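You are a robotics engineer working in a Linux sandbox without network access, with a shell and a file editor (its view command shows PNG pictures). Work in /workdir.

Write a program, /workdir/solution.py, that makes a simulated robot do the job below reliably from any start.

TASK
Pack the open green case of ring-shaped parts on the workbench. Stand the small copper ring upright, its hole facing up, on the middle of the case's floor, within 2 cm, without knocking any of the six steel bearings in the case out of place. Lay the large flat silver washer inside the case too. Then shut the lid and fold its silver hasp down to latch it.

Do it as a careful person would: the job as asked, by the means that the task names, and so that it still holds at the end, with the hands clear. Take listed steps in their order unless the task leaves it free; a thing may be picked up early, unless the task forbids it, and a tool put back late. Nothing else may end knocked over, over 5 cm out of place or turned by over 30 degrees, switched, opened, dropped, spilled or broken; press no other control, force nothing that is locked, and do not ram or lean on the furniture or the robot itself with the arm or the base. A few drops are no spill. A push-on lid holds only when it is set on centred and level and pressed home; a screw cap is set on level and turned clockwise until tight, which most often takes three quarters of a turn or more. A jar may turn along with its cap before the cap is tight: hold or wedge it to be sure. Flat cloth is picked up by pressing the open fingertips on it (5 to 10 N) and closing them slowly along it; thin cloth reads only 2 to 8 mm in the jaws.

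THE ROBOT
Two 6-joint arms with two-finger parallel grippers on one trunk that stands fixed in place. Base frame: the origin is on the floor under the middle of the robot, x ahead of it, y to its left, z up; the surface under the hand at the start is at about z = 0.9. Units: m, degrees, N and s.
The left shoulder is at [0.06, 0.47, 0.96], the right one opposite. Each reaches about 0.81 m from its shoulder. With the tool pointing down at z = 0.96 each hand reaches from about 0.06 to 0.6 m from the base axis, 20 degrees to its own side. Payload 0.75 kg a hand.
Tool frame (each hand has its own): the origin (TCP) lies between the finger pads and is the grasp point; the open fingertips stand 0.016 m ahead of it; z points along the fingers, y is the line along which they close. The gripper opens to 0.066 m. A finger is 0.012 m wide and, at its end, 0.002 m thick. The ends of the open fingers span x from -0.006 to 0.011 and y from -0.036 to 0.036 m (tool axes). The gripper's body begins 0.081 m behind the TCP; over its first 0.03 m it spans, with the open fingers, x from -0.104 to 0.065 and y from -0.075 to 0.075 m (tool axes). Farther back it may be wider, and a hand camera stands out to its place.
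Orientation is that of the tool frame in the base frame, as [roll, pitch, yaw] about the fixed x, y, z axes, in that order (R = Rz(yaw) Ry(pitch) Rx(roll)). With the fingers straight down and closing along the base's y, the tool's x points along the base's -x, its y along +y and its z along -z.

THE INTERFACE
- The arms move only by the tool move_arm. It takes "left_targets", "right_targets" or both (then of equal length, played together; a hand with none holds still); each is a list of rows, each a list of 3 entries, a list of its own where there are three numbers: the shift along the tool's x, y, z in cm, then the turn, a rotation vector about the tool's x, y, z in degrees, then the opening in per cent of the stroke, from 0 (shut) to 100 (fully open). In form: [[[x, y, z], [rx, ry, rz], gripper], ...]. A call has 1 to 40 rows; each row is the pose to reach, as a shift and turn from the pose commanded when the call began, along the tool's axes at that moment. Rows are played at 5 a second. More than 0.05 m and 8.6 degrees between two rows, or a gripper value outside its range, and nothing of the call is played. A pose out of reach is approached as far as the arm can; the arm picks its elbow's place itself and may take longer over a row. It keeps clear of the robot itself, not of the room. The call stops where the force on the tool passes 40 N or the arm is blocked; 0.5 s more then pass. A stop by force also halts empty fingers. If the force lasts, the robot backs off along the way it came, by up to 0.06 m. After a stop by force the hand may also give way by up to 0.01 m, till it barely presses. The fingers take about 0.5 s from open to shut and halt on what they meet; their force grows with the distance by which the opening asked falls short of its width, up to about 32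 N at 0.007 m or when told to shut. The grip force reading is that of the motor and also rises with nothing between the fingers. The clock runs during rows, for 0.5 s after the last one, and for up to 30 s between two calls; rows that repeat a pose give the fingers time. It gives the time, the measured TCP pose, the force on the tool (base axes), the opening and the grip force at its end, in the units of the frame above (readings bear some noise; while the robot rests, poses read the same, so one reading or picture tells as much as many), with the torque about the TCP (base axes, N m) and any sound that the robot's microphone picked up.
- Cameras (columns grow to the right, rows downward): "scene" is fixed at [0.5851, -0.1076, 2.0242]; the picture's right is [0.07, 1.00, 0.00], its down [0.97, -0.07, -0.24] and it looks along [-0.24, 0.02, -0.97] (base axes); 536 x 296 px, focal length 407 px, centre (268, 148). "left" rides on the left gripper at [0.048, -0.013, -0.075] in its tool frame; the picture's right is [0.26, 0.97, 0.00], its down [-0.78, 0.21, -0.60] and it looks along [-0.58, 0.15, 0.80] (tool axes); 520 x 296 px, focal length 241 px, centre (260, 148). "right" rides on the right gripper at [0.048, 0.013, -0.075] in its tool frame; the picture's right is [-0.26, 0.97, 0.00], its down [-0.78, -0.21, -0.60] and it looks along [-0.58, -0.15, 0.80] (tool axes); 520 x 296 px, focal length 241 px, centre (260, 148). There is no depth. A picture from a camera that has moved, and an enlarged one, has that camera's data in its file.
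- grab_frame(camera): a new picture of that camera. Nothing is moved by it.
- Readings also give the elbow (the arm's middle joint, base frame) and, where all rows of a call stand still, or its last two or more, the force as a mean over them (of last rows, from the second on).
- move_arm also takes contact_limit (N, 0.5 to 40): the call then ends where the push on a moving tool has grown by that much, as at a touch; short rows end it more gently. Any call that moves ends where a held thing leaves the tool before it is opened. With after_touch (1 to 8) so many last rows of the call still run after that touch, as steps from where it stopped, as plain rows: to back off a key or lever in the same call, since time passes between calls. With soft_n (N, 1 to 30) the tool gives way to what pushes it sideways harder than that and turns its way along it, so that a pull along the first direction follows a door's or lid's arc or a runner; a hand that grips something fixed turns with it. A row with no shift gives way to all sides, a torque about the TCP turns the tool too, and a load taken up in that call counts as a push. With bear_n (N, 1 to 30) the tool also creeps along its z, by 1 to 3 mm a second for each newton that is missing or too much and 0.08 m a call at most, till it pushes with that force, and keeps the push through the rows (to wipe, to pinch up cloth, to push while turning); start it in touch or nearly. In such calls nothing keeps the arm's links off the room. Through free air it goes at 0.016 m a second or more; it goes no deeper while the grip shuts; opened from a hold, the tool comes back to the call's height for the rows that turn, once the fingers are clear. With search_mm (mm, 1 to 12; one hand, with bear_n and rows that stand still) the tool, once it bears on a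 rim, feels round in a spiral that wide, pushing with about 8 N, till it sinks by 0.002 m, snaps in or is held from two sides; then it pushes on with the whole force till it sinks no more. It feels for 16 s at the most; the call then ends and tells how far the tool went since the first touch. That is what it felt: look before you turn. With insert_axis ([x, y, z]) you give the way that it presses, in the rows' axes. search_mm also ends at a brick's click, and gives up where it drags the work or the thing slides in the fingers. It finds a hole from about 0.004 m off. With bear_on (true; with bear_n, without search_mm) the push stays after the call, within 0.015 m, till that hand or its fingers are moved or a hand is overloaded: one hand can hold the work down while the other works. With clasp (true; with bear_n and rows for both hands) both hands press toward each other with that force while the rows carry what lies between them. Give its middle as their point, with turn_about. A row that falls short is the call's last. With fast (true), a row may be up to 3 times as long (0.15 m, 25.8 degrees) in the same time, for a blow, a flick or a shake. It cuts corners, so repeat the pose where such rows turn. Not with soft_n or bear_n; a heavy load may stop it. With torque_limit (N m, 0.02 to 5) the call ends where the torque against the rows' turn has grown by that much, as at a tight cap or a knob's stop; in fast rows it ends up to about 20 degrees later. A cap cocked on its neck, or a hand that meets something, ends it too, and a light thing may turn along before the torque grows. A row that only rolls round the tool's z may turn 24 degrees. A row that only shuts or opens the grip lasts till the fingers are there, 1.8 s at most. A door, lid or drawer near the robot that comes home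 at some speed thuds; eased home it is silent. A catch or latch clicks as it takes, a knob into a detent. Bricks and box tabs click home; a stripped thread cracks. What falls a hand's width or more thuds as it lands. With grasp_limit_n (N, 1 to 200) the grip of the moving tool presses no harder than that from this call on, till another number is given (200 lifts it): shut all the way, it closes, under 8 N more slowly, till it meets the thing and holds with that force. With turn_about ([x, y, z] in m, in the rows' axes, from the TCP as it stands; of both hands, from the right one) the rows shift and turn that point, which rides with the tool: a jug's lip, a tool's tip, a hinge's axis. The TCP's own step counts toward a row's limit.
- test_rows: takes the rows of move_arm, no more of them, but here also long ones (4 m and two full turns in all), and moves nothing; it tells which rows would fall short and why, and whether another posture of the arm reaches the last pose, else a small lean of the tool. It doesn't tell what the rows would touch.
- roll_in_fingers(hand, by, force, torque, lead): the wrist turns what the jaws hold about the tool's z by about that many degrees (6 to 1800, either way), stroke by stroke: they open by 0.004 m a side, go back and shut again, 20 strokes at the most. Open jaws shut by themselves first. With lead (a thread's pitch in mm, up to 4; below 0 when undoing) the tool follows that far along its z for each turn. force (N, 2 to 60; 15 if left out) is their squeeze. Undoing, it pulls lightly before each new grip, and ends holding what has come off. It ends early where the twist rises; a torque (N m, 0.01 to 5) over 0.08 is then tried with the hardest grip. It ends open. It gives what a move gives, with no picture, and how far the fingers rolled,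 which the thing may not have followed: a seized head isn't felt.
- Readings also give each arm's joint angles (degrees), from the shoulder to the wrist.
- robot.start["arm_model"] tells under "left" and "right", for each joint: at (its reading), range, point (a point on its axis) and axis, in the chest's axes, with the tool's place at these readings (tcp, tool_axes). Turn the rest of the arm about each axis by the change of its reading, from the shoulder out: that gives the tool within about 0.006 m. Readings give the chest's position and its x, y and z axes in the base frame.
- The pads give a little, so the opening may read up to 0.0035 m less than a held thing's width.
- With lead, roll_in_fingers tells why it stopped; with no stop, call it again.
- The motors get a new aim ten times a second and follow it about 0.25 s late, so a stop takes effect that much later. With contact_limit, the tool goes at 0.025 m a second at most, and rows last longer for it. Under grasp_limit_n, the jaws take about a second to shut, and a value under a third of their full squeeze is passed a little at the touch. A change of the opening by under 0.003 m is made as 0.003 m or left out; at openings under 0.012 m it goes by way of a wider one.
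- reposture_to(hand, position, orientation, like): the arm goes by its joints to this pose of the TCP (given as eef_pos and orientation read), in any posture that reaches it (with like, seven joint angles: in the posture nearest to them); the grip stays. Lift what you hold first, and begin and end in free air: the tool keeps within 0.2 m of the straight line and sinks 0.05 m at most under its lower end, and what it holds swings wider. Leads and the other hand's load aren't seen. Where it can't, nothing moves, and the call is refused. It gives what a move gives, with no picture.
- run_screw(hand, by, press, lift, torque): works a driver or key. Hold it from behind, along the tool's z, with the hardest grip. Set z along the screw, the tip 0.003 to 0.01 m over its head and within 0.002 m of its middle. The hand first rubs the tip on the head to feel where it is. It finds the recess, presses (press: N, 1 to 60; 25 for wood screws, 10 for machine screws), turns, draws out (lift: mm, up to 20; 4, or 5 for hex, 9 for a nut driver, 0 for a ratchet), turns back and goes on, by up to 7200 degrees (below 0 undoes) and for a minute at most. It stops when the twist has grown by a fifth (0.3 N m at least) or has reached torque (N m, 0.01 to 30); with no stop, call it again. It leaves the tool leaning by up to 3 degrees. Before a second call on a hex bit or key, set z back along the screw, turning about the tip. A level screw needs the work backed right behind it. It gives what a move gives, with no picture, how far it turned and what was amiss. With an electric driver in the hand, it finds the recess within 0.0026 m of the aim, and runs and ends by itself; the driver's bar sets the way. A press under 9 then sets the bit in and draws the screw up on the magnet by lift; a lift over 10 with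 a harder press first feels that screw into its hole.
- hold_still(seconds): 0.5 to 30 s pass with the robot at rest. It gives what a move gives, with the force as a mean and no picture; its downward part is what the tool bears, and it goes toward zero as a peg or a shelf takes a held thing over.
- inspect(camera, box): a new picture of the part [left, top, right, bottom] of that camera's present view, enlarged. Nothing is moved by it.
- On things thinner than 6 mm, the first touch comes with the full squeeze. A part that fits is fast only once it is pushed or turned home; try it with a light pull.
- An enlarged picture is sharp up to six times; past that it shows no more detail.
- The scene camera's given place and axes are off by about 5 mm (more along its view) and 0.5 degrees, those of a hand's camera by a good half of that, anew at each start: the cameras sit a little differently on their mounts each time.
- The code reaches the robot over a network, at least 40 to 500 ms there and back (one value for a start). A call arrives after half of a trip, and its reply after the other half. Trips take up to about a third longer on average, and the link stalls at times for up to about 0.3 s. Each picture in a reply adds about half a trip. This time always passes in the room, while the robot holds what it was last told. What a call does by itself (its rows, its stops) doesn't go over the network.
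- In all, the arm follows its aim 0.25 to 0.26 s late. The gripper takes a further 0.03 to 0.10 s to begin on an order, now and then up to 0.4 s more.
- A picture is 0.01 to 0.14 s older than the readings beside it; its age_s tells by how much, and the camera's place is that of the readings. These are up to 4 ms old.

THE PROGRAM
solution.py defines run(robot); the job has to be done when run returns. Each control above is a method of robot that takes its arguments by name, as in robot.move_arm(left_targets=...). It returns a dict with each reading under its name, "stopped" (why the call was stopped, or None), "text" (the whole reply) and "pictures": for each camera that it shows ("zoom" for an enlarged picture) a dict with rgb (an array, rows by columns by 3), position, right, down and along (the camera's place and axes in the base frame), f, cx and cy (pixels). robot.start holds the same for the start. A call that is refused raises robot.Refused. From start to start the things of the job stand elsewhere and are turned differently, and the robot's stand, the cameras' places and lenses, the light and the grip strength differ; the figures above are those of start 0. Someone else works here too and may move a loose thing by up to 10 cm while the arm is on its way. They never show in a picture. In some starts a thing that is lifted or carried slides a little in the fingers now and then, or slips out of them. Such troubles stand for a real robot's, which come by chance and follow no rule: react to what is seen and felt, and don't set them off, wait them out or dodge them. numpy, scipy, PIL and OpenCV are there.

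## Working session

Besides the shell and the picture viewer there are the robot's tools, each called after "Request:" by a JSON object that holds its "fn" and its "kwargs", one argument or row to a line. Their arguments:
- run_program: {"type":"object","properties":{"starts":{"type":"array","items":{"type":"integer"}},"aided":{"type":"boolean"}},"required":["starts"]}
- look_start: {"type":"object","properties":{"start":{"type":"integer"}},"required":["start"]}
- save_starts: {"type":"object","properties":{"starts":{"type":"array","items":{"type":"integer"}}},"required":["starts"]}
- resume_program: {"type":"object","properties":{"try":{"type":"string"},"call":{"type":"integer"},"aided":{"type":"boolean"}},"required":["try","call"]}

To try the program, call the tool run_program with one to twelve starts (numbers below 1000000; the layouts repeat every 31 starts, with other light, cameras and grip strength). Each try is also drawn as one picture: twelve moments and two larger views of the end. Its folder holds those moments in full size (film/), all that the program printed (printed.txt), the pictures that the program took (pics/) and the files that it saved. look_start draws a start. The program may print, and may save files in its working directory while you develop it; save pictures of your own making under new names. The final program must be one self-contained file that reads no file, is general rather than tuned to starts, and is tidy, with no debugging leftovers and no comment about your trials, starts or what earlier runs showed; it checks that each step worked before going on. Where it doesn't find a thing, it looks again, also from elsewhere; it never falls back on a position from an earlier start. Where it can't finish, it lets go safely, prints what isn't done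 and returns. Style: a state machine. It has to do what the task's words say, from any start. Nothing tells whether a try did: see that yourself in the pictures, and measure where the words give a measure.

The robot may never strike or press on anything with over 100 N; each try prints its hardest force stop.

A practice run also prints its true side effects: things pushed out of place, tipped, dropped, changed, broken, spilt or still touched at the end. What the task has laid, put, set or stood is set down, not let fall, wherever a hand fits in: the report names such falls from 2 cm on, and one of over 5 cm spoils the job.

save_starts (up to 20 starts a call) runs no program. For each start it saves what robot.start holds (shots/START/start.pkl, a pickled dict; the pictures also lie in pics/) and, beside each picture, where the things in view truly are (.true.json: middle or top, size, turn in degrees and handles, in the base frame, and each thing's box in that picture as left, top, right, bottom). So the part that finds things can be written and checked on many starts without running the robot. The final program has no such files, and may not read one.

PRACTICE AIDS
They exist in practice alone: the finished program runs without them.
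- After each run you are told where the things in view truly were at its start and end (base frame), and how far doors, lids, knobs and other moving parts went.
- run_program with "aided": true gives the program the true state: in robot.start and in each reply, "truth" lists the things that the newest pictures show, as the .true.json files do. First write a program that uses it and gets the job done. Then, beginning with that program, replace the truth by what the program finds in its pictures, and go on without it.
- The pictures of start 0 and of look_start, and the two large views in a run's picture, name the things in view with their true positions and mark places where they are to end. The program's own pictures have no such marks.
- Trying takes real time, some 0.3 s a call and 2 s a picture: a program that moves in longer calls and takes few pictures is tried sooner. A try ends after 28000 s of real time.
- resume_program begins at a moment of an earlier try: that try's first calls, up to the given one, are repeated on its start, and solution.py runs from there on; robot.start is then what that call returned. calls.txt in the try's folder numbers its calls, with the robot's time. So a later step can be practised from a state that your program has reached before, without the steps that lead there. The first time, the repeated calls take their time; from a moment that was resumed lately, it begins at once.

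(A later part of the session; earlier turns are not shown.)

```bash
cd /workdir && cut -c1-150 runs/013_start8/trace.txt | grep -v "sightings .* \[\]$"
```

```text
1 t2 move l True to [ 209.9  470.  1160. ] err [ 0.9  0.5 -0.1] 0.4 F [ 9.1 -0.8  8. ] open 65.9
2 t4 move r True to [ 209.9 -470.  1160. ] err [-0.3 -1.  -0.2] 0.5 F [9.3 2.2 9.2] open 65.9
9 t4 find_case Case([442.4  52.6] 0.2 110.6)
10 t4 find_case Case([442.   52.5] 0.2 110.7)
11 t4 find_bearings [[-41, -80], [-40, 0], [35, -81], [36, 81], [-40, 82], [36, 0]]
11 t4 sightings ring [Part([ 379.1 -205.7  900. ] None 1.90)]
11 t4 sightings ring [Part([ 379.1 -205.9  900. ] None 1.83)]
12 t4 sightings ring [Part([ 378.9 -205.9  900. ] None 1.78), Part([ 379.1 -206.1  900. ] None 1.78)]
12 t4 sightings washer [Part([341.  295.5 900. ] None 13.94)]
13 t4 sightings washer [Part([341.  295.5 900. ] None 19.09)]
14 t13 move l True to [ 300.   272.5 1010. ] err [0.1 1.9 2.3] 0.6 F [-7.6  8.6 -2.3] open 65.9
15 t13 look left True [-8.3  8.8  4.5] [ 1.1  0.2 -1.7] mount True
16 t17 move l True to [ 201.6  478.8 1164.5] err [ 0.3 -2.   0.9] 0.5 F [ 3.3 -1.9 -8.1] open 65.9
17 t20 move r True to [ 300.  -167.5 1010. ] err [-0.6 -2.7  2.4] 0.7 F [ -7.9 -13.3  -4.6] open 65.9
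18 t20 look right True [-10.2   2.6   2.5] [ 0.2 -0.9 -0.7] mount True
19 t24 move r True to [ 199.7 -467.4 1162.5] err [-0.6  1.1 -0.5] 0.4 F [ 2.7  2.1 -8.8] open 65.9
19 t24 survey place_ring
20 t24 find_case Case([442.   52.5] 0.2 110.7)
21 t24 sightings ring [Part([ 379.  -205.8  900. ] None 1.76), Part([ 379.  -205.9  900. ] None 1.77)]
21 t24 plan Plan(4.0 right [30 35] [75 35] [442.   52.5 905. ])
22 t28 move r True to [ 375.8 -207.6  986. ] err [-0.6 -0.3  1.5] 0.5 F [-10.5  -7.2  -1.2] open 38.1
23 t28 look right True [-10.6   2.8   2.8] [ 0.5 -0.7 -0.3] mount True
24 t31 move r True to [ 375.8 -207.6  947.7] err [ 1.2 -0.6  3.8] 0.7 F [0.3 1.3 8.7] open 38.1
25 t31 look right True [-11.3   3.    2.8] [ 0.5 -0.7 -0.3] mount True
25 t31 sightings ring [Part([ 379.7 -205.7  900. ] None 1.04)]
26 t32 move r True to [ 376.5 -207.6  945.7] err [ 1.1 -0.8 -1.8] 0.3 F [-1.7  0.   3.9] open 38.1
27 t34 move r True to [ 376.5 -207.6  945.7] err [ 0.3  0.4 -1.4] 0.1 F [-1.6 -3.5 -8.5] open 38.1
28 t35 move r True to [ 376.5 -207.6  945.7] err [ 0.  -0.2 -1.5] 0.4 F [ -0.1  -1.9 -10.7] open 38.1
29 t36 move r True to [ 376.5 -207.6  945.7] err [-0.4  0.3  0.2] 0.1 F [13.1 10.  -1.6] open 38.1
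30 t38 move r True to [ 376.5 -207.6  923.7] err [0.2 0.8 2.9] 0.2 F [1.8 2.5 8.2] open 38.1
31 t40 set_grip open 18.6
31 t40 take True
32 t41 move r True to [ 377.7 -207.3  986. ] err [-1.4 -0.9 -0.9] 0.4 F [  1.3   0.4 -10.2] open 18.6
33 t44 move r True to [441.   48.9 986. ] err [-2.   0.7 -2.3] 0.3 F [-21.4 -22.4  -7.4] open 18.6
34 t44 find_case Case([441.7  53.5] -0.1 110.7)
35 t44 look right False [-11.3   3.    2.8] [ 0.5 -0.7 -0.3] mount True
36 t47 move r True to [441.   48.9 942.7] err [-0.8 -0.3  0.2] 0.5 F [4.  4.7 7.3] open 18.6
37 t48 move r True to [441.   48.9 940.7] err [ 0.7  0.7 -2. ] 0.4 F [3.8 3.6 6.7] open 18.6
38 t49 move r True to [441.   48.9 940.7] err [-1.   0.  -4.1] 0.3 F [21.8 23.8  0.6] open 18.6
39 t51 move r True to [441.   48.9 925.7] err [0.4 2.  6.6] 0.6 F [ 6.9  4.8 11.6] open 18.6
40 t53 set_grip open 28.5
40 t53 set_down True
41 t55 move r True to [440.6  51.7 986. ] err [ 0.   2.  -5.5] 0.0 F [ 0.4  0.3 -9.4] open 28.5
42 t60 move r True to [ 198.6 -467.  1162.8] err [ 0.3  2.5 -3.3] 1.3 F [ 2.9  2.4 -8.6] open 28.5
42 t60 place_ring place_ring
43 t60 find_case Case([442.   52.5] 0.2 110.6)
47 t60 sightings ring [Part([444.1  54.9 905. ] None 1.09)]
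48 t60 sightings ring [Part([443.9  54.9 905. ] None 1.07)]
51 t60 sightings ring [Part([443.9  54.4 905. ] None 1.07)]
51 t60 place_ring place_washer
52 t60 find_case Case([441.9  52.5] 0.2 110.7)
53 t60 sightings washer [Part([341.  295.5 900. ] None 19.70)]
53 t60 plan Plan(0.8 left [330  10] [270  10] [439.8 102.5 905. ])
54 t68 move l True to [343.2 294.2 986. ] err [-0.4  1.9  2.9] 0.5 F [-9.6  8.2 -0.8] open 51.8
55 t68 look left True [-8.8  8.2  2.6] [ 1.3  0.3 -1.9] mount True
56 t70 move l True to [343.2 294.2 951.1] err [1.1 1.3 3.2] 0.6 F [ 0.2 -1.1  7.9] open 51.8
57 t70 look left True [-9.1  7.7  2.3] [ 1.3  0.3 -2.1] mount True
57 t70 sightings washer [Part([342.  295.5 900. ] None 2.48)]
58 t72 move l True to [344.2 294.2 928.1] err [1.2 1.  3.1] 0.6 F [-0.3 -0.6  7.2] open 51.8
59 t72 look left True [-9.4  7.   1.8] [ 1.3  0.3 -2.2] mount True
59 t72 sightings washer [Part([341.  295.5 900. ] None 2.16)]
60 t74 move l True to [343.2 294.2 926.1] err [-0.6  0.5 -0.6] 0.3 F [ 0.1 -1.   6.8] open 51.8
61 t76 move l True to [343.2 294.2 916.1] err [-0.3  0.6  2.6] 0.7 F [ 0.7 -1.4 19.2] open 51.8
62 t77 set_grip open 32.0
62 t77 take True
63 t79 move l True to [344.5 296.4 986. ] err [-0.4 -0.6 -5. ] 0.5 F [ 2.1 -1.1 -8.8] open 32.0
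64 t82 move l True to [439.8  99.9 986. ] err [-0.7 -1.  -3.7] 0.5 F [-17.5  15.   -6. ] open 32.0
65 t82 find_case Case([442.2  52.3] 0.3 110.7)
66 t82 look left False [-9.4  7.   1.8] [ 1.3  0.3 -2.2] mount True
67 t84 move l True to [439.8  99.9 935.1] err [ 0.4  0.3 -3.1] 0.6 F [ 2.1 -2.   5.7] open 32.0
68 t86 move l True to [439.8  99.9 921.1] err [1.3 0.4 1.6] 0.2 F [ 8.  -6.4 15.7] open 32.0
69 t87 set_grip open 44.2
69 t87 set_down True
70 t89 move l True to [443.4 100.4 986. ] err [ 0.7  0.9 -6.7] 0.6 F [ 1.  -1.6 -7.7] open 44.2
71 t94 move l True to [ 200.5  477.  1161.8] err [ 2.8 -2.7 -2.8] 0.2 F [ 3.1 -1.5 -7.7] open 44.2
71 t94 place_washer place_washer
72 t94 find_case Case([440.7  52.5] 0.5 110.6)
73 t94 sightings washer [Part([441.8 100.5 905. ] None 28.84)]
74 t94 find_case Case([440.7  52.7] 0.5 110.7)
78 t94 sightings ring [Part([442.6  55.1 905. ] None 1.02)]
79 t94 sightings ring [Part([442.8  55.  905. ] None 1.11)]
83 t94 sightings ring [Part([442.9  54.6 905. ] None 1.05)]
84 t94 find_bearings [[-41, -80], [-40, 82], [35, -81], [-40, 0], [36, 81], [36, 0], [1, 3]]
84 t94 place_washer shut_lid
85 t94 find_case Case([440.7  52.7] 0.5 110.7)
86 t106 move r True to [ 508.8 -161.5 1093.3] err [ 2.4 -1.3 -0.5] 1.0 F [-13.6  -5.4   0.7] open 65.6
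87 t107 move r True to [ 568.5 -131.  1073.3] err [ 1.7 -0.7 -1.2] 0.8 F [-19.7  -7.3  -1.5] open 65.6
88 t107 find_case Case([440.7  52.6] 0.5 110.7)
89 t109 move r True to [ 581.2  -64.3 1068.3] err [ 4.  -0.6 -2.4] 0.8 F [-22.6 -10.9  -0.2] open 65.6
91 t121 move r True to [403.5 -68.6 982.3] err [ 1.8 -2.5 -2.4] 0.9 F [14.9 10.  -5.4] open 41.6
92 t124 move r True to [ 405.6 -116.1  979.9] err [-0.5  0.5  1.1] 0.8 F [13.1 12.8 -2.9] open 41.3
   ! 93 ['heard: click']
93 t125 move r True to [ 405.9 -151.1 1039.9] err [-0.3 -3.  -2.5] 1.0 F [-0.9  2.3 -9.7] open 41.6
94 t129 move r True to [ 198.6 -467.  1162.8] err [ 1.   2.5 -3.3] 1.3 F [ 2.2  1.8 -9. ] open 41.6
94 t129 shut_lid shut_lid
95 t129 find_case Case([436.4  10.2] 2.6 -0.9)
95 t129 shut_lid latch
96 t129 find_case Case([437.6  10.3] 2.8 0.0)
97 t134 move r True to [ 440.   -55.4 1039. ] err [-3.7  1.8 -2.4] 0.6 F [-15.3 -17.7  -6.6] open 0.0
98 t134 find_case None
99 t137 move r True to [440.  -55.4 975. ] err [-2.7  3.6  3.4] 1.1 F [ 8.8  8.4 16.2] open 0.0
100 t140 bear_down [438.5 -51.1 978.6] [ 9.2  9.  19.9]
100 t140 hold_lid True
101 t144 move l True to [272.6  47.4 992. ] err [-2.1  2.8 -6. ] 0.7 F [-5.5 12.9 -1.4] open 65.9
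102 t144 look left True [-8.6  4.2  6.7] [ 0.9 -0.8 -1.5] mount True
102 t144 find_hasp 82.40900877213468
103 t146 move l True to [324.3   8.9 986.4] err [-0.5  1.1 -5.7] 0.7 F [-1.5  3.3  3.1] open 0.0
104 t148 move l True to [324.8   8.9 983.4] err [-0.  -1.4 -1.5] 0.1 F [-1.8  1.9 -5.2] open 0.0
105 t149 move l True to [324.8   8.9 983.4] err [ 0.1 -1.  -1.7] 0.1 F [  6.9 -17.2  -0.9] open 0.0
106 t153 move l True to [350.6   9.6 952.3] err [-10.3  -6.4  -2. ] 1.2 F [-13.5  14.2  -1.2] open 0.0
107 t155 move l True to [306.6   7.5 952.3] err [ 0.6  2.5 -5.2] 0.5 F [  8.7 -19.4  -0.5] open 0.0
108 t157 move l True to [272.6  47.4 992. ] err [-0.4  1.3 -4.1] 0.3 F [  5.9 -16.    1.2] open 65.9
109 t157 look left True [-8.3  4.8  6.4] [ 0.9 -0.8 -1.5] mount True
109 t157 find_hasp -2.0867305257544393
109 t157 fold_hasp True
110 t162 move l True to [ 201.6  474.8 1166.4] err [-0.4 -0.8 -0.9] 1.0 F [ -5.3  -2.5 -10. ] open 65.9
112 t167 move r True to [ 198.6 -467.  1162.8] err [ 0.7 -0.9 -2.7] 0.6 F [ 2.7  1.8 -8.1] open 0.0
112 t167 latch None
```

```bash
cd /workdir && ls && wc -l src/*.py dev/*.py && cat mk.sh && cat src/a_head.py src/b_cam.py
```

```text
dev
ld.py
m.py
mk.sh
mont.py
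my
pics
runs
shots
solution.py
src
start0
t_c2.py
t_case.py
t_clut.py
t_find.py
t_hasp0.py
t_lag.py
t_lid.py
t_mount.py
t_mount2.py
t_plan.py
t_reg.py
t_ring0.py
t_tip.py
tab.py
v.py
   77 src/a_head.py
  187 src/b_cam.py
   72 src/c1_case.py
  159 src/c2_find.py
  253 src/d_arm.py
  170 src/e1_plan.py
  401 src/e2_job.py
   53 dev/base.py
   20 dev/e1.py
   15 dev/e2.py
   21 dev/e3.py
   25 dev/e4.py
   44 dev/e5.py
   57 dev/e6.py
   16 dev/e7.py
   18 dev/kin.py
  101 dev/reg.py
   49 dev/trace.py
 1738 total
#!/bin/bash
cd /workdir; cat src/[a-e]*.py dev/trace.py "$@" > solution.py
"""Pack the bearing case: stand the copper ring in it, add the washer, shut the lid, latch the hasp.

All places are kept in the frame of a top view of the bench that is stitched from the scene camera.
Each hand finds its true pose in that frame by matching its own camera against the wood's grain.
"""
from dataclasses import dataclass

import cv2
import numpy as np
from scipy.optimize import least_squares
from scipy.spatial.transform import Rotation as Rot

UP = np.array([0.0, 0.0, 1.0])
BENCH_Z = 0.9
WORK_AREA = (0.25, -0.56), (0.70, 0.62)

# The parts (m).
RING_R, RING_H = 0.010, 0.016
WASHER_R, WASHER_H = 0.018, 0.002
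BEARING_R, BEARING_H = 0.011, 0.007
CASE_X, CASE_Y, CASE_H, CASE_WALL = 0.085, 0.130, 0.048, 0.007
FLOOR_Z = BENCH_Z + 0.005
LID_T = 0.012
HASP_PIVOT = np.array([-0.088, 0.0, BENCH_Z + 0.057])
HASP_LENGTH, HASP_OPEN = 0.030, 80

# The hand (m, tool axes).
STROKE = 0.066
TIP = np.array([0.0032, 0.0, 0.016])
TIP_HALF = 0.0048
WRIST_BACK = 0.2
TIP_SKIN = 0.002
WRIST_REACH = 0.585
CARRY_Z = BENCH_Z + 0.086


def unit(v):
    return v / np.linalg.norm(v)


def apart(a, b):
    """Level distance."""
    return np.linalg.norm((a - b)[..., :2], axis=-1)


def turn(axis, degrees):
    return Rot.from_euler(axis, degrees, degrees=True).as_matrix()


def rotvec(R):
    return Rot.from_matrix(R).as_rotvec()


def rotmat(v):
    return Rot.from_rotvec(v).as_matrix()


def tool_axes(heading, lean):
    """Tool with level jaws; its fingers point down and, by lean, along heading (the tool's -x)."""
    return turn("z", heading) @ turn("y", 180 - lean)


def pointing(fingers, ahead):
    """Tool whose fingers point the given way, with its -x as near to ahead as may be."""
    z = unit(np.array(fingers, float))
    x = unit((z @ ahead) * z - ahead)
    return np.stack([x, np.cross(z, x), z], 1)


def box(xs, ys, zs):
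    return np.array([(x, y, z) for x in xs for y in ys for z in zs], float)


def grow(mask, size):
    return cv2.dilate(mask.astype(np.uint8), np.ones((size, size), np.uint8)) > 0


# ---------------------------------------------------------------- pictures

class View:
    """A picture with its pinhole camera."""

    def __init__(self, rgb, pos, axes, f, centre):
        self.rgb, self.pos, self.axes, self.f, self.centre = rgb, pos, axes, f, centre

    @classmethod
    def of(cls, pic):
        axes = Rot.from_matrix(np.stack([pic["right"], pic["down"], pic["along"]], 1)).as_matrix()
        centre = np.array([pic["cx"], pic["cy"]]) - 0.5
        return cls(np.asarray(pic["rgb"], np.uint8), np.array(pic["position"], float), axes, pic["f"], centre)

    def placed(self, pos, axes):
        return View(self.rgb, pos, axes, self.f, self.centre)

    def pixels(self, points):
        q = (np.asarray(points, float) - self.pos) @ self.axes
        return self.centre + self.f * q[..., :2] / np.maximum(q[..., 2:], 1e-3)

    def on_level(self, pixels, z):
        q = (np.asarray(pixels, float) - self.centre) / self.f
        ray = np.concatenate([q, np.ones_like(q[..., :1])], -1) @ self.axes.T
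        return self.pos + ray * (z - self.pos[2]) / np.minimum(ray[..., 2:], -1e-3)

    def shows(self, points, margin=1):
        uv = self.pixels(points)
        return np.all((uv >= margin) & (uv <= np.array(self.rgb.shape[1::-1]) - 1 - margin), -1)

    def sample(self, image, points):
        uv = np.clip(self.pixels(points), -1e4, 1e4).astype(np.float32)
        return cv2.remap(image, uv[..., 0], uv[..., 1], cv2.INTER_LINEAR, borderMode=cv2.BORDER_REPLICATE)

    def cover(self, solids):
        """Mask of the pixels that the convex solids hide."""
        mask = np.zeros(self.rgb.shape[:2], np.uint8)
        for solid in solids:
            uv = np.clip(self.pixels(solid), -5000, 5000).round().astype(np.int32)
            cv2.fillConvexPoly(mask, cv2.convexHull(uv), 1)
        return mask > 0


def level_grid(corner, shape, z, cell=0.001):
    i, j = np.meshgrid(np.arange(shape[0]), np.arange(shape[1]), indexing="ij")
    return np.stack([corner[0] + i * cell, corner[1] + j * cell, np.full(i.shape, z)], -1)


def tones(rgb):
    """Log brightness, red over green and green over blue."""
    r, g, b = np.moveaxis(np.log(rgb.astype(np.float32) + 8), -1, 0)
    return (r + g + b) / 3, r - g, g - b


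def is_green(rgb):
    _, red, yellow = tones(rgb)
    return (red < -0.15) & (yellow > -0.3 * red - 0.02)


def outside_by(view, solids, pixels):
    """Signed distance of the pixels from the joint outline of convex solids."""
    distances = []
    for solid in solids:
        uv = view.pixels(solid)
        hull = uv[cv2.convexHull(uv.astype(np.float32), returnPoints=False)[:, 0]]
        edge = np.roll(hull, -1, 0) - hull
        normal = edge[:, ::-1] * [1, -1] / np.maximum(np.linalg.norm(edge, axis=1, keepdims=True), 1e-9)
        distances.append((pixels @ normal.T - (hull * normal).sum(1)).max(1))
    return np.min(distances, 0)


def fit_outline(view, pixels, solids_of, guess, steps, slacks):
    """Parameters at which the solids' outline runs through the pixels, and the misses left."""
    x = np.array(guess, float) / steps
    for slack in slacks:
        fit = least_squares(lambda p: outside_by(view, solids_of(p * steps), pixels), x,
                            loss="cauchy", f_scale=slack, max_nfev=25)
        x = fit.x
    return x * steps, np.abs(fit.fun)


def outline_of(mask, fine=1):
    """Outer border of a mask that is fine times the picture's size, without the picture's frame."""
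    contours, _ = cv2.findContours(mask.astype(np.uint8), cv2.RETR_EXTERNAL, cv2.CHAIN_APPROX_NONE)
    if not contours:
        return np.zeros((0, 2))
    points = np.concatenate(contours)[:, 0]
    inner = np.all((points > 0) & (points < np.array(mask.shape[::-1]) - 1), 1)
    return (points[inner] + 0.5) / fine - 0.5


def enlarge(image, fine):
    return cv2.resize(image, None, fx=fine, fy=fine, interpolation=cv2.INTER_CUBIC)


def grain(rgb, valid):
    """Fine texture of a top view, free of light and shade."""
    light, weight = tones(rgb)[0], valid.astype(np.float32)

    def blur(sigma):
        return cv2.GaussianBlur(light * weight, (0, 0), sigma) / (cv2.GaussianBlur(weight, (0, 0), sigma) + 1e-4)
    return np.clip(blur(1.0) - blur(5.0), -0.15, 0.15) * weight


class BenchMap:
    """Top view of the bench, one cell a millimetre."""
    CORNER, SHAPE, PATCH = np.array([0.2, -0.62]), (520, 1240), 12

    def __init__(self):
        self.grid = level_grid(self.CORNER, self.SHAPE, BENCH_Z)
        self.rgb = np.zeros(self.SHAPE + (3,), np.uint8)
        self.seen = np.zeros(self.SHAPE, bool)
        self.grain = np.zeros(self.SHAPE, np.float32)

    def add(self, view, hidden=None):
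        new = view.shows(self.grid)
        if hidden is not None:
            new &= view.sample(hidden.astype(np.float32), self.grid) < 0.01
        self.rgb[new] = view.sample(view.rgb, self.grid)[new]
        self.seen |= new

    def finish(self):
        self.grain = grain(self.rgb, self.seen & ~grow(is_green(self.rgb), 7))

    def matches(self, view, free, reach):
        """Pixels of the view, and the places on the bench whose grain they show."""
        half = self.PATCH
        middle = (view.pos[:2] + 0.05 * view.axes[:2, 2] - self.CORNER) * 1000
        (i0, j0), (i1, j1) = (np.clip(middle + d, 0, self.SHAPE).astype(int) for d in (-200, 200))
        grid = self.grid[i0:i1, j0:j1]
        ray = grid - view.pos
        valid = view.shows(grid) & (view.sample(free.astype(np.float32), grid) > 0.99)
        valid &= -ray[..., 2] > 0.45 * np.linalg.norm(ray, axis=-1)
        seen = grain(view.sample(cv2.GaussianBlur(view.rgb, (0, 0), 0.6), grid), valid)
        filled = cv2.boxFilter(valid.astype(np.float32), -1, (2 * half + 1,) * 2, borderType=cv2.BORDER_CONSTANT)
        pixels, places = [], []
        for i, j in np.argwhere(filled[half:-half:8, half:-half:8] > 0.85) * 8:
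            a, b = max(0, i0 + i - reach), max(0, j0 + j - reach)
            window = self.grain[a:i0 + i + 2 * half + reach + 1, b:j0 + j + 2 * half + reach + 1]
            score = cv2.matchTemplate(window, seen[i:i + 2 * half + 1, j:j + 2 * half + 1], cv2.TM_CCOEFF_NORMED)
            peak = sharp_peak(score)
            if peak is not None:
                pixels.append(view.pixels(grid[i + half, j + half]))
                places.append(self.CORNER + (peak + [a + half, b + half]) / 1000)
        return np.reshape(pixels, (-1, 2)), np.reshape(places, (-1, 2))

    def register(self, view, free, pivot, doubt):
        """Shift and turn about pivot that set the view right, or None; doubt is (m, rad) of the guess."""
        prior = np.diag(1 / np.repeat(doubt, 3) ** 2)
        x = np.zeros(6)

        def moved(x):
            R = rotmat(x[3:])
            return view.placed(pivot + x[:3] + R @ (view.pos - pivot), R @ view.axes)

        def misses(x):
            return moved(x).on_level(pixels, BENCH_Z)[:, :2] - places

        for reach, slacks in ((int(8 + 2500 * doubt[0]), (0.005, 0.003, 0.0015)), (8, (0.0015,)), (4, (0.0007,))):
            pixels, places = self.matches(moved(x), free, reach)
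            if len(pixels) < 15:
                return None
            if reach > 8:
                miss = misses(x)
                x[:2] -= miss[np.argmax((np.linalg.norm(miss[:, None] - miss, axis=2) < 0.005).sum(1))]
            for slack in np.repeat(slacks, 4):
                miss = misses(x)
                weight = 0.5 / slack / (1 + (miss ** 2).sum(1, keepdims=True) / slack ** 2)
                J = np.stack([((misses(x + 1e-5 * d) - miss) * weight).ravel() / 1e-5 for d in np.eye(6)], 1)
                x = x - np.linalg.solve(J.T @ J + prior, J.T @ (miss * weight).ravel() + prior @ x)
        good = np.linalg.norm(misses(x), axis=1) < 0.001
        return x if good.sum() >= 15 and good.mean() > 0.6 else None


def sharp_peak(score):
    """Place of a correlation's peak, if that is high and sharp both ways."""
    i, j = np.unravel_index(np.argmax(score), score.shape)
    if score[i, j] < 0.6 or not (0 < i < score.shape[0] - 1 and 0 < j < score.shape[1] - 1):
        return None
    n = score[i - 1:i + 2, j - 1:j + 2].astype(float)
    mixed = (n[0, 2] + n[2, 0] - n[0, 0] - n[2, 2]) / 4
    bend = np.array([[2 * n[1, 1] - n[0, 1] - n[2, 1], mixed], [mixed, 2 * n[1, 1] - n[1, 0] - n[1, 2]]])
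    if np.linalg.eigvalsh(bend)[0] < 0.012:
        return None
    return np.array([i, j]) + np.linalg.solve(bend, [(n[2, 1] - n[0, 1]) / 2, (n[1, 2] - n[1, 0]) / 2])
```

```bash
cd /workdir && cat src/c1_case.py src/c2_find.py
```

```text
# ---------------------------------------------------------------- finding things

class Case:
    """The case: its middle, its yaw and the lid's angle (degrees). Its own x points to the hinge."""

    def __init__(self, x, y, yaw, lid=0.0):
        self.middle, self.yaw, self.lid = np.array([x, y, 0.0]), yaw, lid
        self.axes = turn("z", yaw)

    def world(self, points):
        return self.middle + np.asarray(points, float) @ self.axes.T

    def local(self, points):
        return (np.asarray(points, float) - self.middle) @ self.axes

    def lid_frame(self, angle):
        """Hinge point and axes: from the hinge to the free edge, along the hinge, out of the lid's top."""
        a = np.radians(angle)
        axes = np.array([[-np.cos(a), 0, np.sin(a)], [0, 1, 0], [np.sin(a), 0, np.cos(a)]])
        return self.world([CASE_X, 0, BENCH_Z + CASE_H]), self.axes @ axes

    def solids(self):
        hinge, axes = self.lid_frame(self.lid)
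        return [self.world(box((-CASE_X, CASE_X), (-CASE_Y, CASE_Y), (BENCH_Z, BENCH_Z + CASE_H))),
                hinge + box((0, 2 * CASE_X), (-CASE_Y, CASE_Y), (0, LID_T)) @ axes.T]

    def hasp_solids(self, angle):
        parts = (box((-0.001, 0.001), (-0.011, 0.011), (-HASP_LENGTH, 0)),
                 box((-0.011, 0), (-0.009, 0.009), (-HASP_LENGTH, 0.002 - HASP_LENGTH)))
        return [self.world(HASP_PIVOT + part @ turn("y", angle).T) for part in parts]

    def holds(self, points):
        return np.all(np.abs(self.local(points)[..., :2]) < [CASE_X - CASE_WALL, CASE_Y - CASE_WALL], -1)

    def ground(self, point):
        return FLOOR_Z if self.holds(point) else BENCH_Z


def find_case(view, hidden, shut=False):
    """Fit the case's outline to the largest green patch; None if it does not fit."""
    green = cv2.morphologyEx(is_green(cv2.GaussianBlur(view.rgb, (0, 0), 0.7)).astype(np.uint8),
                             cv2.MORPH_CLOSE, np.ones((3, 3), np.uint8))
    count, labels, stats, centres = cv2.connectedComponentsWithStats(green)
    if count < 2:
        return None
    largest = 1 + np.argmax(stats[1:, cv2.CC_STAT_AREA])
    patch = labels == largest
    pixels = outline_of(enlarge(patch.astype(np.float32), 2) > 0.5, 2)
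    pixels = pixels[~hidden[tuple(pixels.round().astype(int).T[::-1])]]
    x, y, _ = view.on_level(centres[largest], BENCH_Z + CASE_H)
    if shut:
        pixels = pixels[view.on_level(pixels, BENCH_Z + CASE_H)[:, 0] < x + 0.7 * CASE_X]
    if len(pixels) < 100:
        return None
    pixels = pixels[::len(pixels) // 300 + 1]
    per_mm = 0.001 * view.f / np.linalg.norm(view.pos - [x, y, BENCH_Z])
    best, best_score = None, 0.0
    for lid in [0] if shut else [110, 60, 10]:
        for yaw in (0, -30, 30):
            count = 3 if shut else 4
            fit, miss = fit_outline(view, pixels, lambda p: Case(*p).solids(), (x - 0.0003 * lid, y, yaw, lid)[:count],
                                    np.array([0.01, 0.01, 4, 5])[:count], per_mm * np.array([15, 4, 1.5]))
            model = view.cover(Case(*fit).solids()) & ~hidden
            filled = (model & patch).sum() / max((model | patch & ~hidden).sum(), 1)
            score = np.mean(miss < 1 + 2 * per_mm) * (filled > 0.6) * (-15 < Case(*fit).lid < 125)
            if score > best_score:
                best, best_score = Case(*fit), score
            if best_score > 0.85:
                return best
    return best if best_score > 0.55 else None


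class Part:
    """The ring or the washer: the place under its middle and, for a ring that lies, its axis' heading."""

    def __init__(self, foot, lying=None, clarity=0.0):
        self.foot, self.lying, self.clarity = np.array(foot, float), lying, clarity


def on_bench(points, back_margin=0.0):
    return np.all((points[..., :2] > WORK_AREA[0]) & (points[..., :2] < np.subtract(WORK_AREA[1], (back_margin, 0))), -1)


def spokes(count=24):
    angles = np.arange(count) * 2 * np.pi / count
    return np.stack([np.cos(angles), np.sin(angles)], 1)


def shifted(image, cells):
    return np.roll(image, -np.round(cells).astype(int), (0, 1))


def tube(middle, axes, radius, length):
    """A cylinder along the last of the axes."""
    rim = radius * spokes(16) @ axes[:, :2].T
    return np.vstack([middle + rim + end * length / 2 * axes[:, 2] for end in (-1, 1)])


def ring_solid(part):
    if part.lying is None:
        return tube(part.foot + UP * RING_H / 2, np.eye(3), RING_R, RING_H)
    return tube(part.foot + UP * RING_R, turn("z", part.lying) @ turn("y", 90), RING_R, RING_H)


def standing_ring(view, light, foot):
    """The ring near foot whose bright rim and dark hole face up, or None."""
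    cell, half = 0.0005, 50
    above = view.on_level(view.pixels(foot + UP * RING_H / 2), foot[2] + RING_H / 2)
    grid = level_grid(above - half * cell, (2 * half + 1,) * 2, foot[2] + RING_H, cell)
    top = view.sample(light, grid)
    step = [shifted(top, u * 0.89 * RING_R / cell) - shifted(top, u * 0.64 * RING_R / cell) for u in spokes()]
    score = (np.percentile(step, 15, axis=0) + np.mean(step, 0))[25:-25, 25:-25] / 2
    i, j = np.unravel_index(np.argmax(score), score.shape)
    return Part(grid[i + 25, j + 25] - UP * RING_H, clarity=score[i, j]) if score[i, j] > 0.3 else None


def lying_ring(view, patch, foot):
    """The ring on its side whose outline is that of the patch, or None."""
    hull = cv2.convexHull(np.argwhere(patch)[:, ::-1].astype(np.int32))
    pixels = outline_of(cv2.fillConvexPoly(np.zeros(patch.shape, np.uint8), hull, 1))
    per_mm = 0.001 * view.f / np.linalg.norm(view.pos - foot)
    fits = [fit_outline(view, pixels, lambda p: [ring_solid(Part((p[0], p[1], foot[2]), p[2]))], (*foot[:2], heading),
                        np.array([0.002, 0.002, 10]), per_mm * np.array([2, 0.7])) for heading in (0, 45, 90, 135)]
    (x, y, heading), miss = min(fits, key=lambda fit: fit[1].mean())
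    return Part((x, y, foot[2]), heading) if np.percentile(miss, 80) < 0.5 + per_mm else None


def find_rings(view, hidden, case):
    """All copper patches of the ring's size and shape."""
    smooth = cv2.GaussianBlur(view.rgb, (0, 0), 0.6)
    light, red, yellow = tones(smooth)
    wood = ~hidden & (red > 0) & (yellow > 0.05)
    redder = red - (np.median(red[wood]) if wood.any() else 0.15)
    copper = (redder > 0.2) & (yellow < 1.6 * red) & ~hidden
    count, labels, stats, centres = cv2.connectedComponentsWithStats(grow(copper, 3).astype(np.uint8))
    rings = []
    for label in range(1, count):
        foot = view.on_level(centres[label], BENCH_Z + RING_H / 2)
        foot = view.on_level(centres[label], case.ground(foot) + RING_H / 2) - UP * RING_H / 2
        width = 2 * RING_R * view.f / np.linalg.norm(view.pos - foot)
        if not (on_bench(foot, 0.06) and 8 < width and 0.6 * width < stats[label, 2:4].max() < 1.9 * width + 3):
            continue
        patch = copper & (labels == label)
        ring = standing_ring(view, light, foot)
        if ring is None or np.mean(grow(view.cover([ring_solid(ring)]), 3 + int(width / 8))[patch]) < 0.85:
            whole = not grow(patch, 5)[hidden].any() and view.shows(foot, width) and redder[patch].max() > 0.35
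            ring = lying_ring(view, patch, foot) if whole and width > 14 else None
        if ring is not None:
            rings.append(ring)
    return rings


def find_washers(view, hidden, case, around, level, radius):
    """Plain grey discs of the washer's size with a hole, within radius of around; the clearest first."""
    half = int(1000 * radius) + 20
    grid = level_grid(around - half / 1000, (2 * half + 1,) * 2, level + WASHER_H)
    valid = view.shows(grid) & (view.sample(hidden.astype(np.float32), grid) < 0.01) & on_bench(grid)
    if valid.sum() < 1000:
        return []
    (i0, j0), (i1, j1) = np.argwhere(valid).min(0), np.argwhere(valid).max(0) + 1
    grid, valid = grid[i0:i1, j0:j1], valid[i0:i1, j0:j1]
    light, red, yellow = (view.sample(tone, grid) for tone in tones(cv2.GaussianBlur(view.rgb, (0, 0), 0.7)))
    di, dj = np.gradient(np.stack([light, 2.5 * red, 1.5 * yellow], -1), axis=(0, 1))
    weight = ~grow(~valid, 3)
    even, mixed, total = (cv2.GaussianBlur(t.sum(-1) * weight, (0, 0), 0.8)
                          for t in (di * di - dj * dj, 2 * di * dj, di * di + dj * dj))

    def edge(radius):
        return np.sqrt([np.maximum(shifted((c * c - s * s) * even + 2 * c * s * mixed, radius * np.array([c, s])), 0)
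                        for c, s in spokes()])

    rim = np.sort(edge(980 * WASHER_R), 0)[4:12].mean(0)
    face = np.sqrt(np.median([shifted(total, 600 * WASHER_R * u) for u in spokes(12)], 0))
    score = rim / (face + 0.006) * valid
    washers = []
    for _ in range(4):
        i, j = np.unravel_index(np.argmax(score), score.shape)
        if score[i, j] < 1.2:
            break
        distance = apart(grid, grid[i, j])
        holed = np.sqrt(total[distance < 0.005].mean()) > 1.8 * (face[i, j] + 0.006)
        if holed and abs(np.median(red[valid & (distance < WASHER_R - 0.003)])) < 0.22:
            top = view.on_level(view.pixels(grid[i, j]), case.ground(grid[i, j]) + WASHER_H)
            washers.append(Part(top - UP * WASHER_H, clarity=score[i, j]))
        score[distance < 2 * WASHER_R] = 0
    return washers


def find_bearings(view, hidden, case):
    """Middles of the round things of a bearing's size on the case's floor, in the case's own axes."""
    local = level_grid((-CASE_X, -CASE_Y), (int(2000 * CASE_X), int(2000 * CASE_Y)), FLOOR_Z + BEARING_H / 2)
    grid = case.world(local)
    other = view.sample((~is_green(cv2.GaussianBlur(view.rgb, (0, 0), 0.7)) & ~hidden).astype(np.float32), grid)
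    inner, outer = (np.mean([shifted(other, 1000 * radius * u) for u in spokes()], 0)
                    for radius in (0.75 * BEARING_R, 1.45 * BEARING_R))
    score = cv2.GaussianBlur(inner - outer, (0, 0), 1.5) * case.holds(grid)
    bearings = []
    while score.max() > 0.6:
        bearings.append(local[np.unravel_index(np.argmax(score), score.shape)])
        score[apart(local, bearings[-1]) < 2 * BEARING_R] = 0
    return bearings


def find_hasp(view, hidden, case):
    """The hasp's angle, from its outline on the shut case's green wall; None if that does not fit."""
    other = enlarge((~is_green(cv2.GaussianBlur(view.rgb, (0, 0), 0.6))).astype(np.float32), 2) > 0.5
    other = cv2.morphologyEx(other.astype(np.uint8), cv2.MORPH_OPEN, np.ones((13, 13), np.uint8))
    pixels = outline_of(other & (enlarge(view.cover(case.solids()).astype(np.float32), 2) > 0.5), 2)
    reach = grow(view.cover([np.vstack(case.hasp_solids(0) + case.hasp_solids(HASP_OPEN))]), 17) & ~hidden
    pixels = pixels[reach[tuple(pixels.round().astype(int).T[::-1])]][::2]
    if len(pixels) < 50:
        return None
    sideways = view.axes[:, :2]
    fits = [fit_outline(view, pixels, lambda p: [solid + sideways @ p[1:] for solid in case.hasp_solids(p[0])],
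                        (angle, 0, 0), np.array([5, 0.002, 0.002]), (4, 1)) for angle in (0, 40, HASP_OPEN)]
    fit, miss = min(fits, key=lambda fit: np.minimum(fit[1], 3).mean())
    return fit[0] if np.mean(miss < 1.5) > 0.7 and np.linalg.norm(fit[1:]) < 0.012 else None


def find_clutter(bench):
    """Cells of the map that are neither wood nor the green case."""
    light, red, yellow = tones(cv2.GaussianBlur(bench.rgb, (0, 0), 1.2))
    known = bench.seen & on_bench(bench.grid) & ~grow(is_green(bench.rgb), 9)
    if not known.any():
        return known
    light, red, yellow = (tone - np.median(tone[known]) for tone in (light, red, yellow))
    odd = known & ((np.abs(red) > 0.17) | (yellow > 0.3) | (yellow < -0.2) & (light < -0.5))
    _, labels, stats, _ = cv2.connectedComponentsWithStats(grow(odd, 5).astype(np.uint8))
    return odd & (stats[:, 2:4].max(1) > 22)[labels]
```

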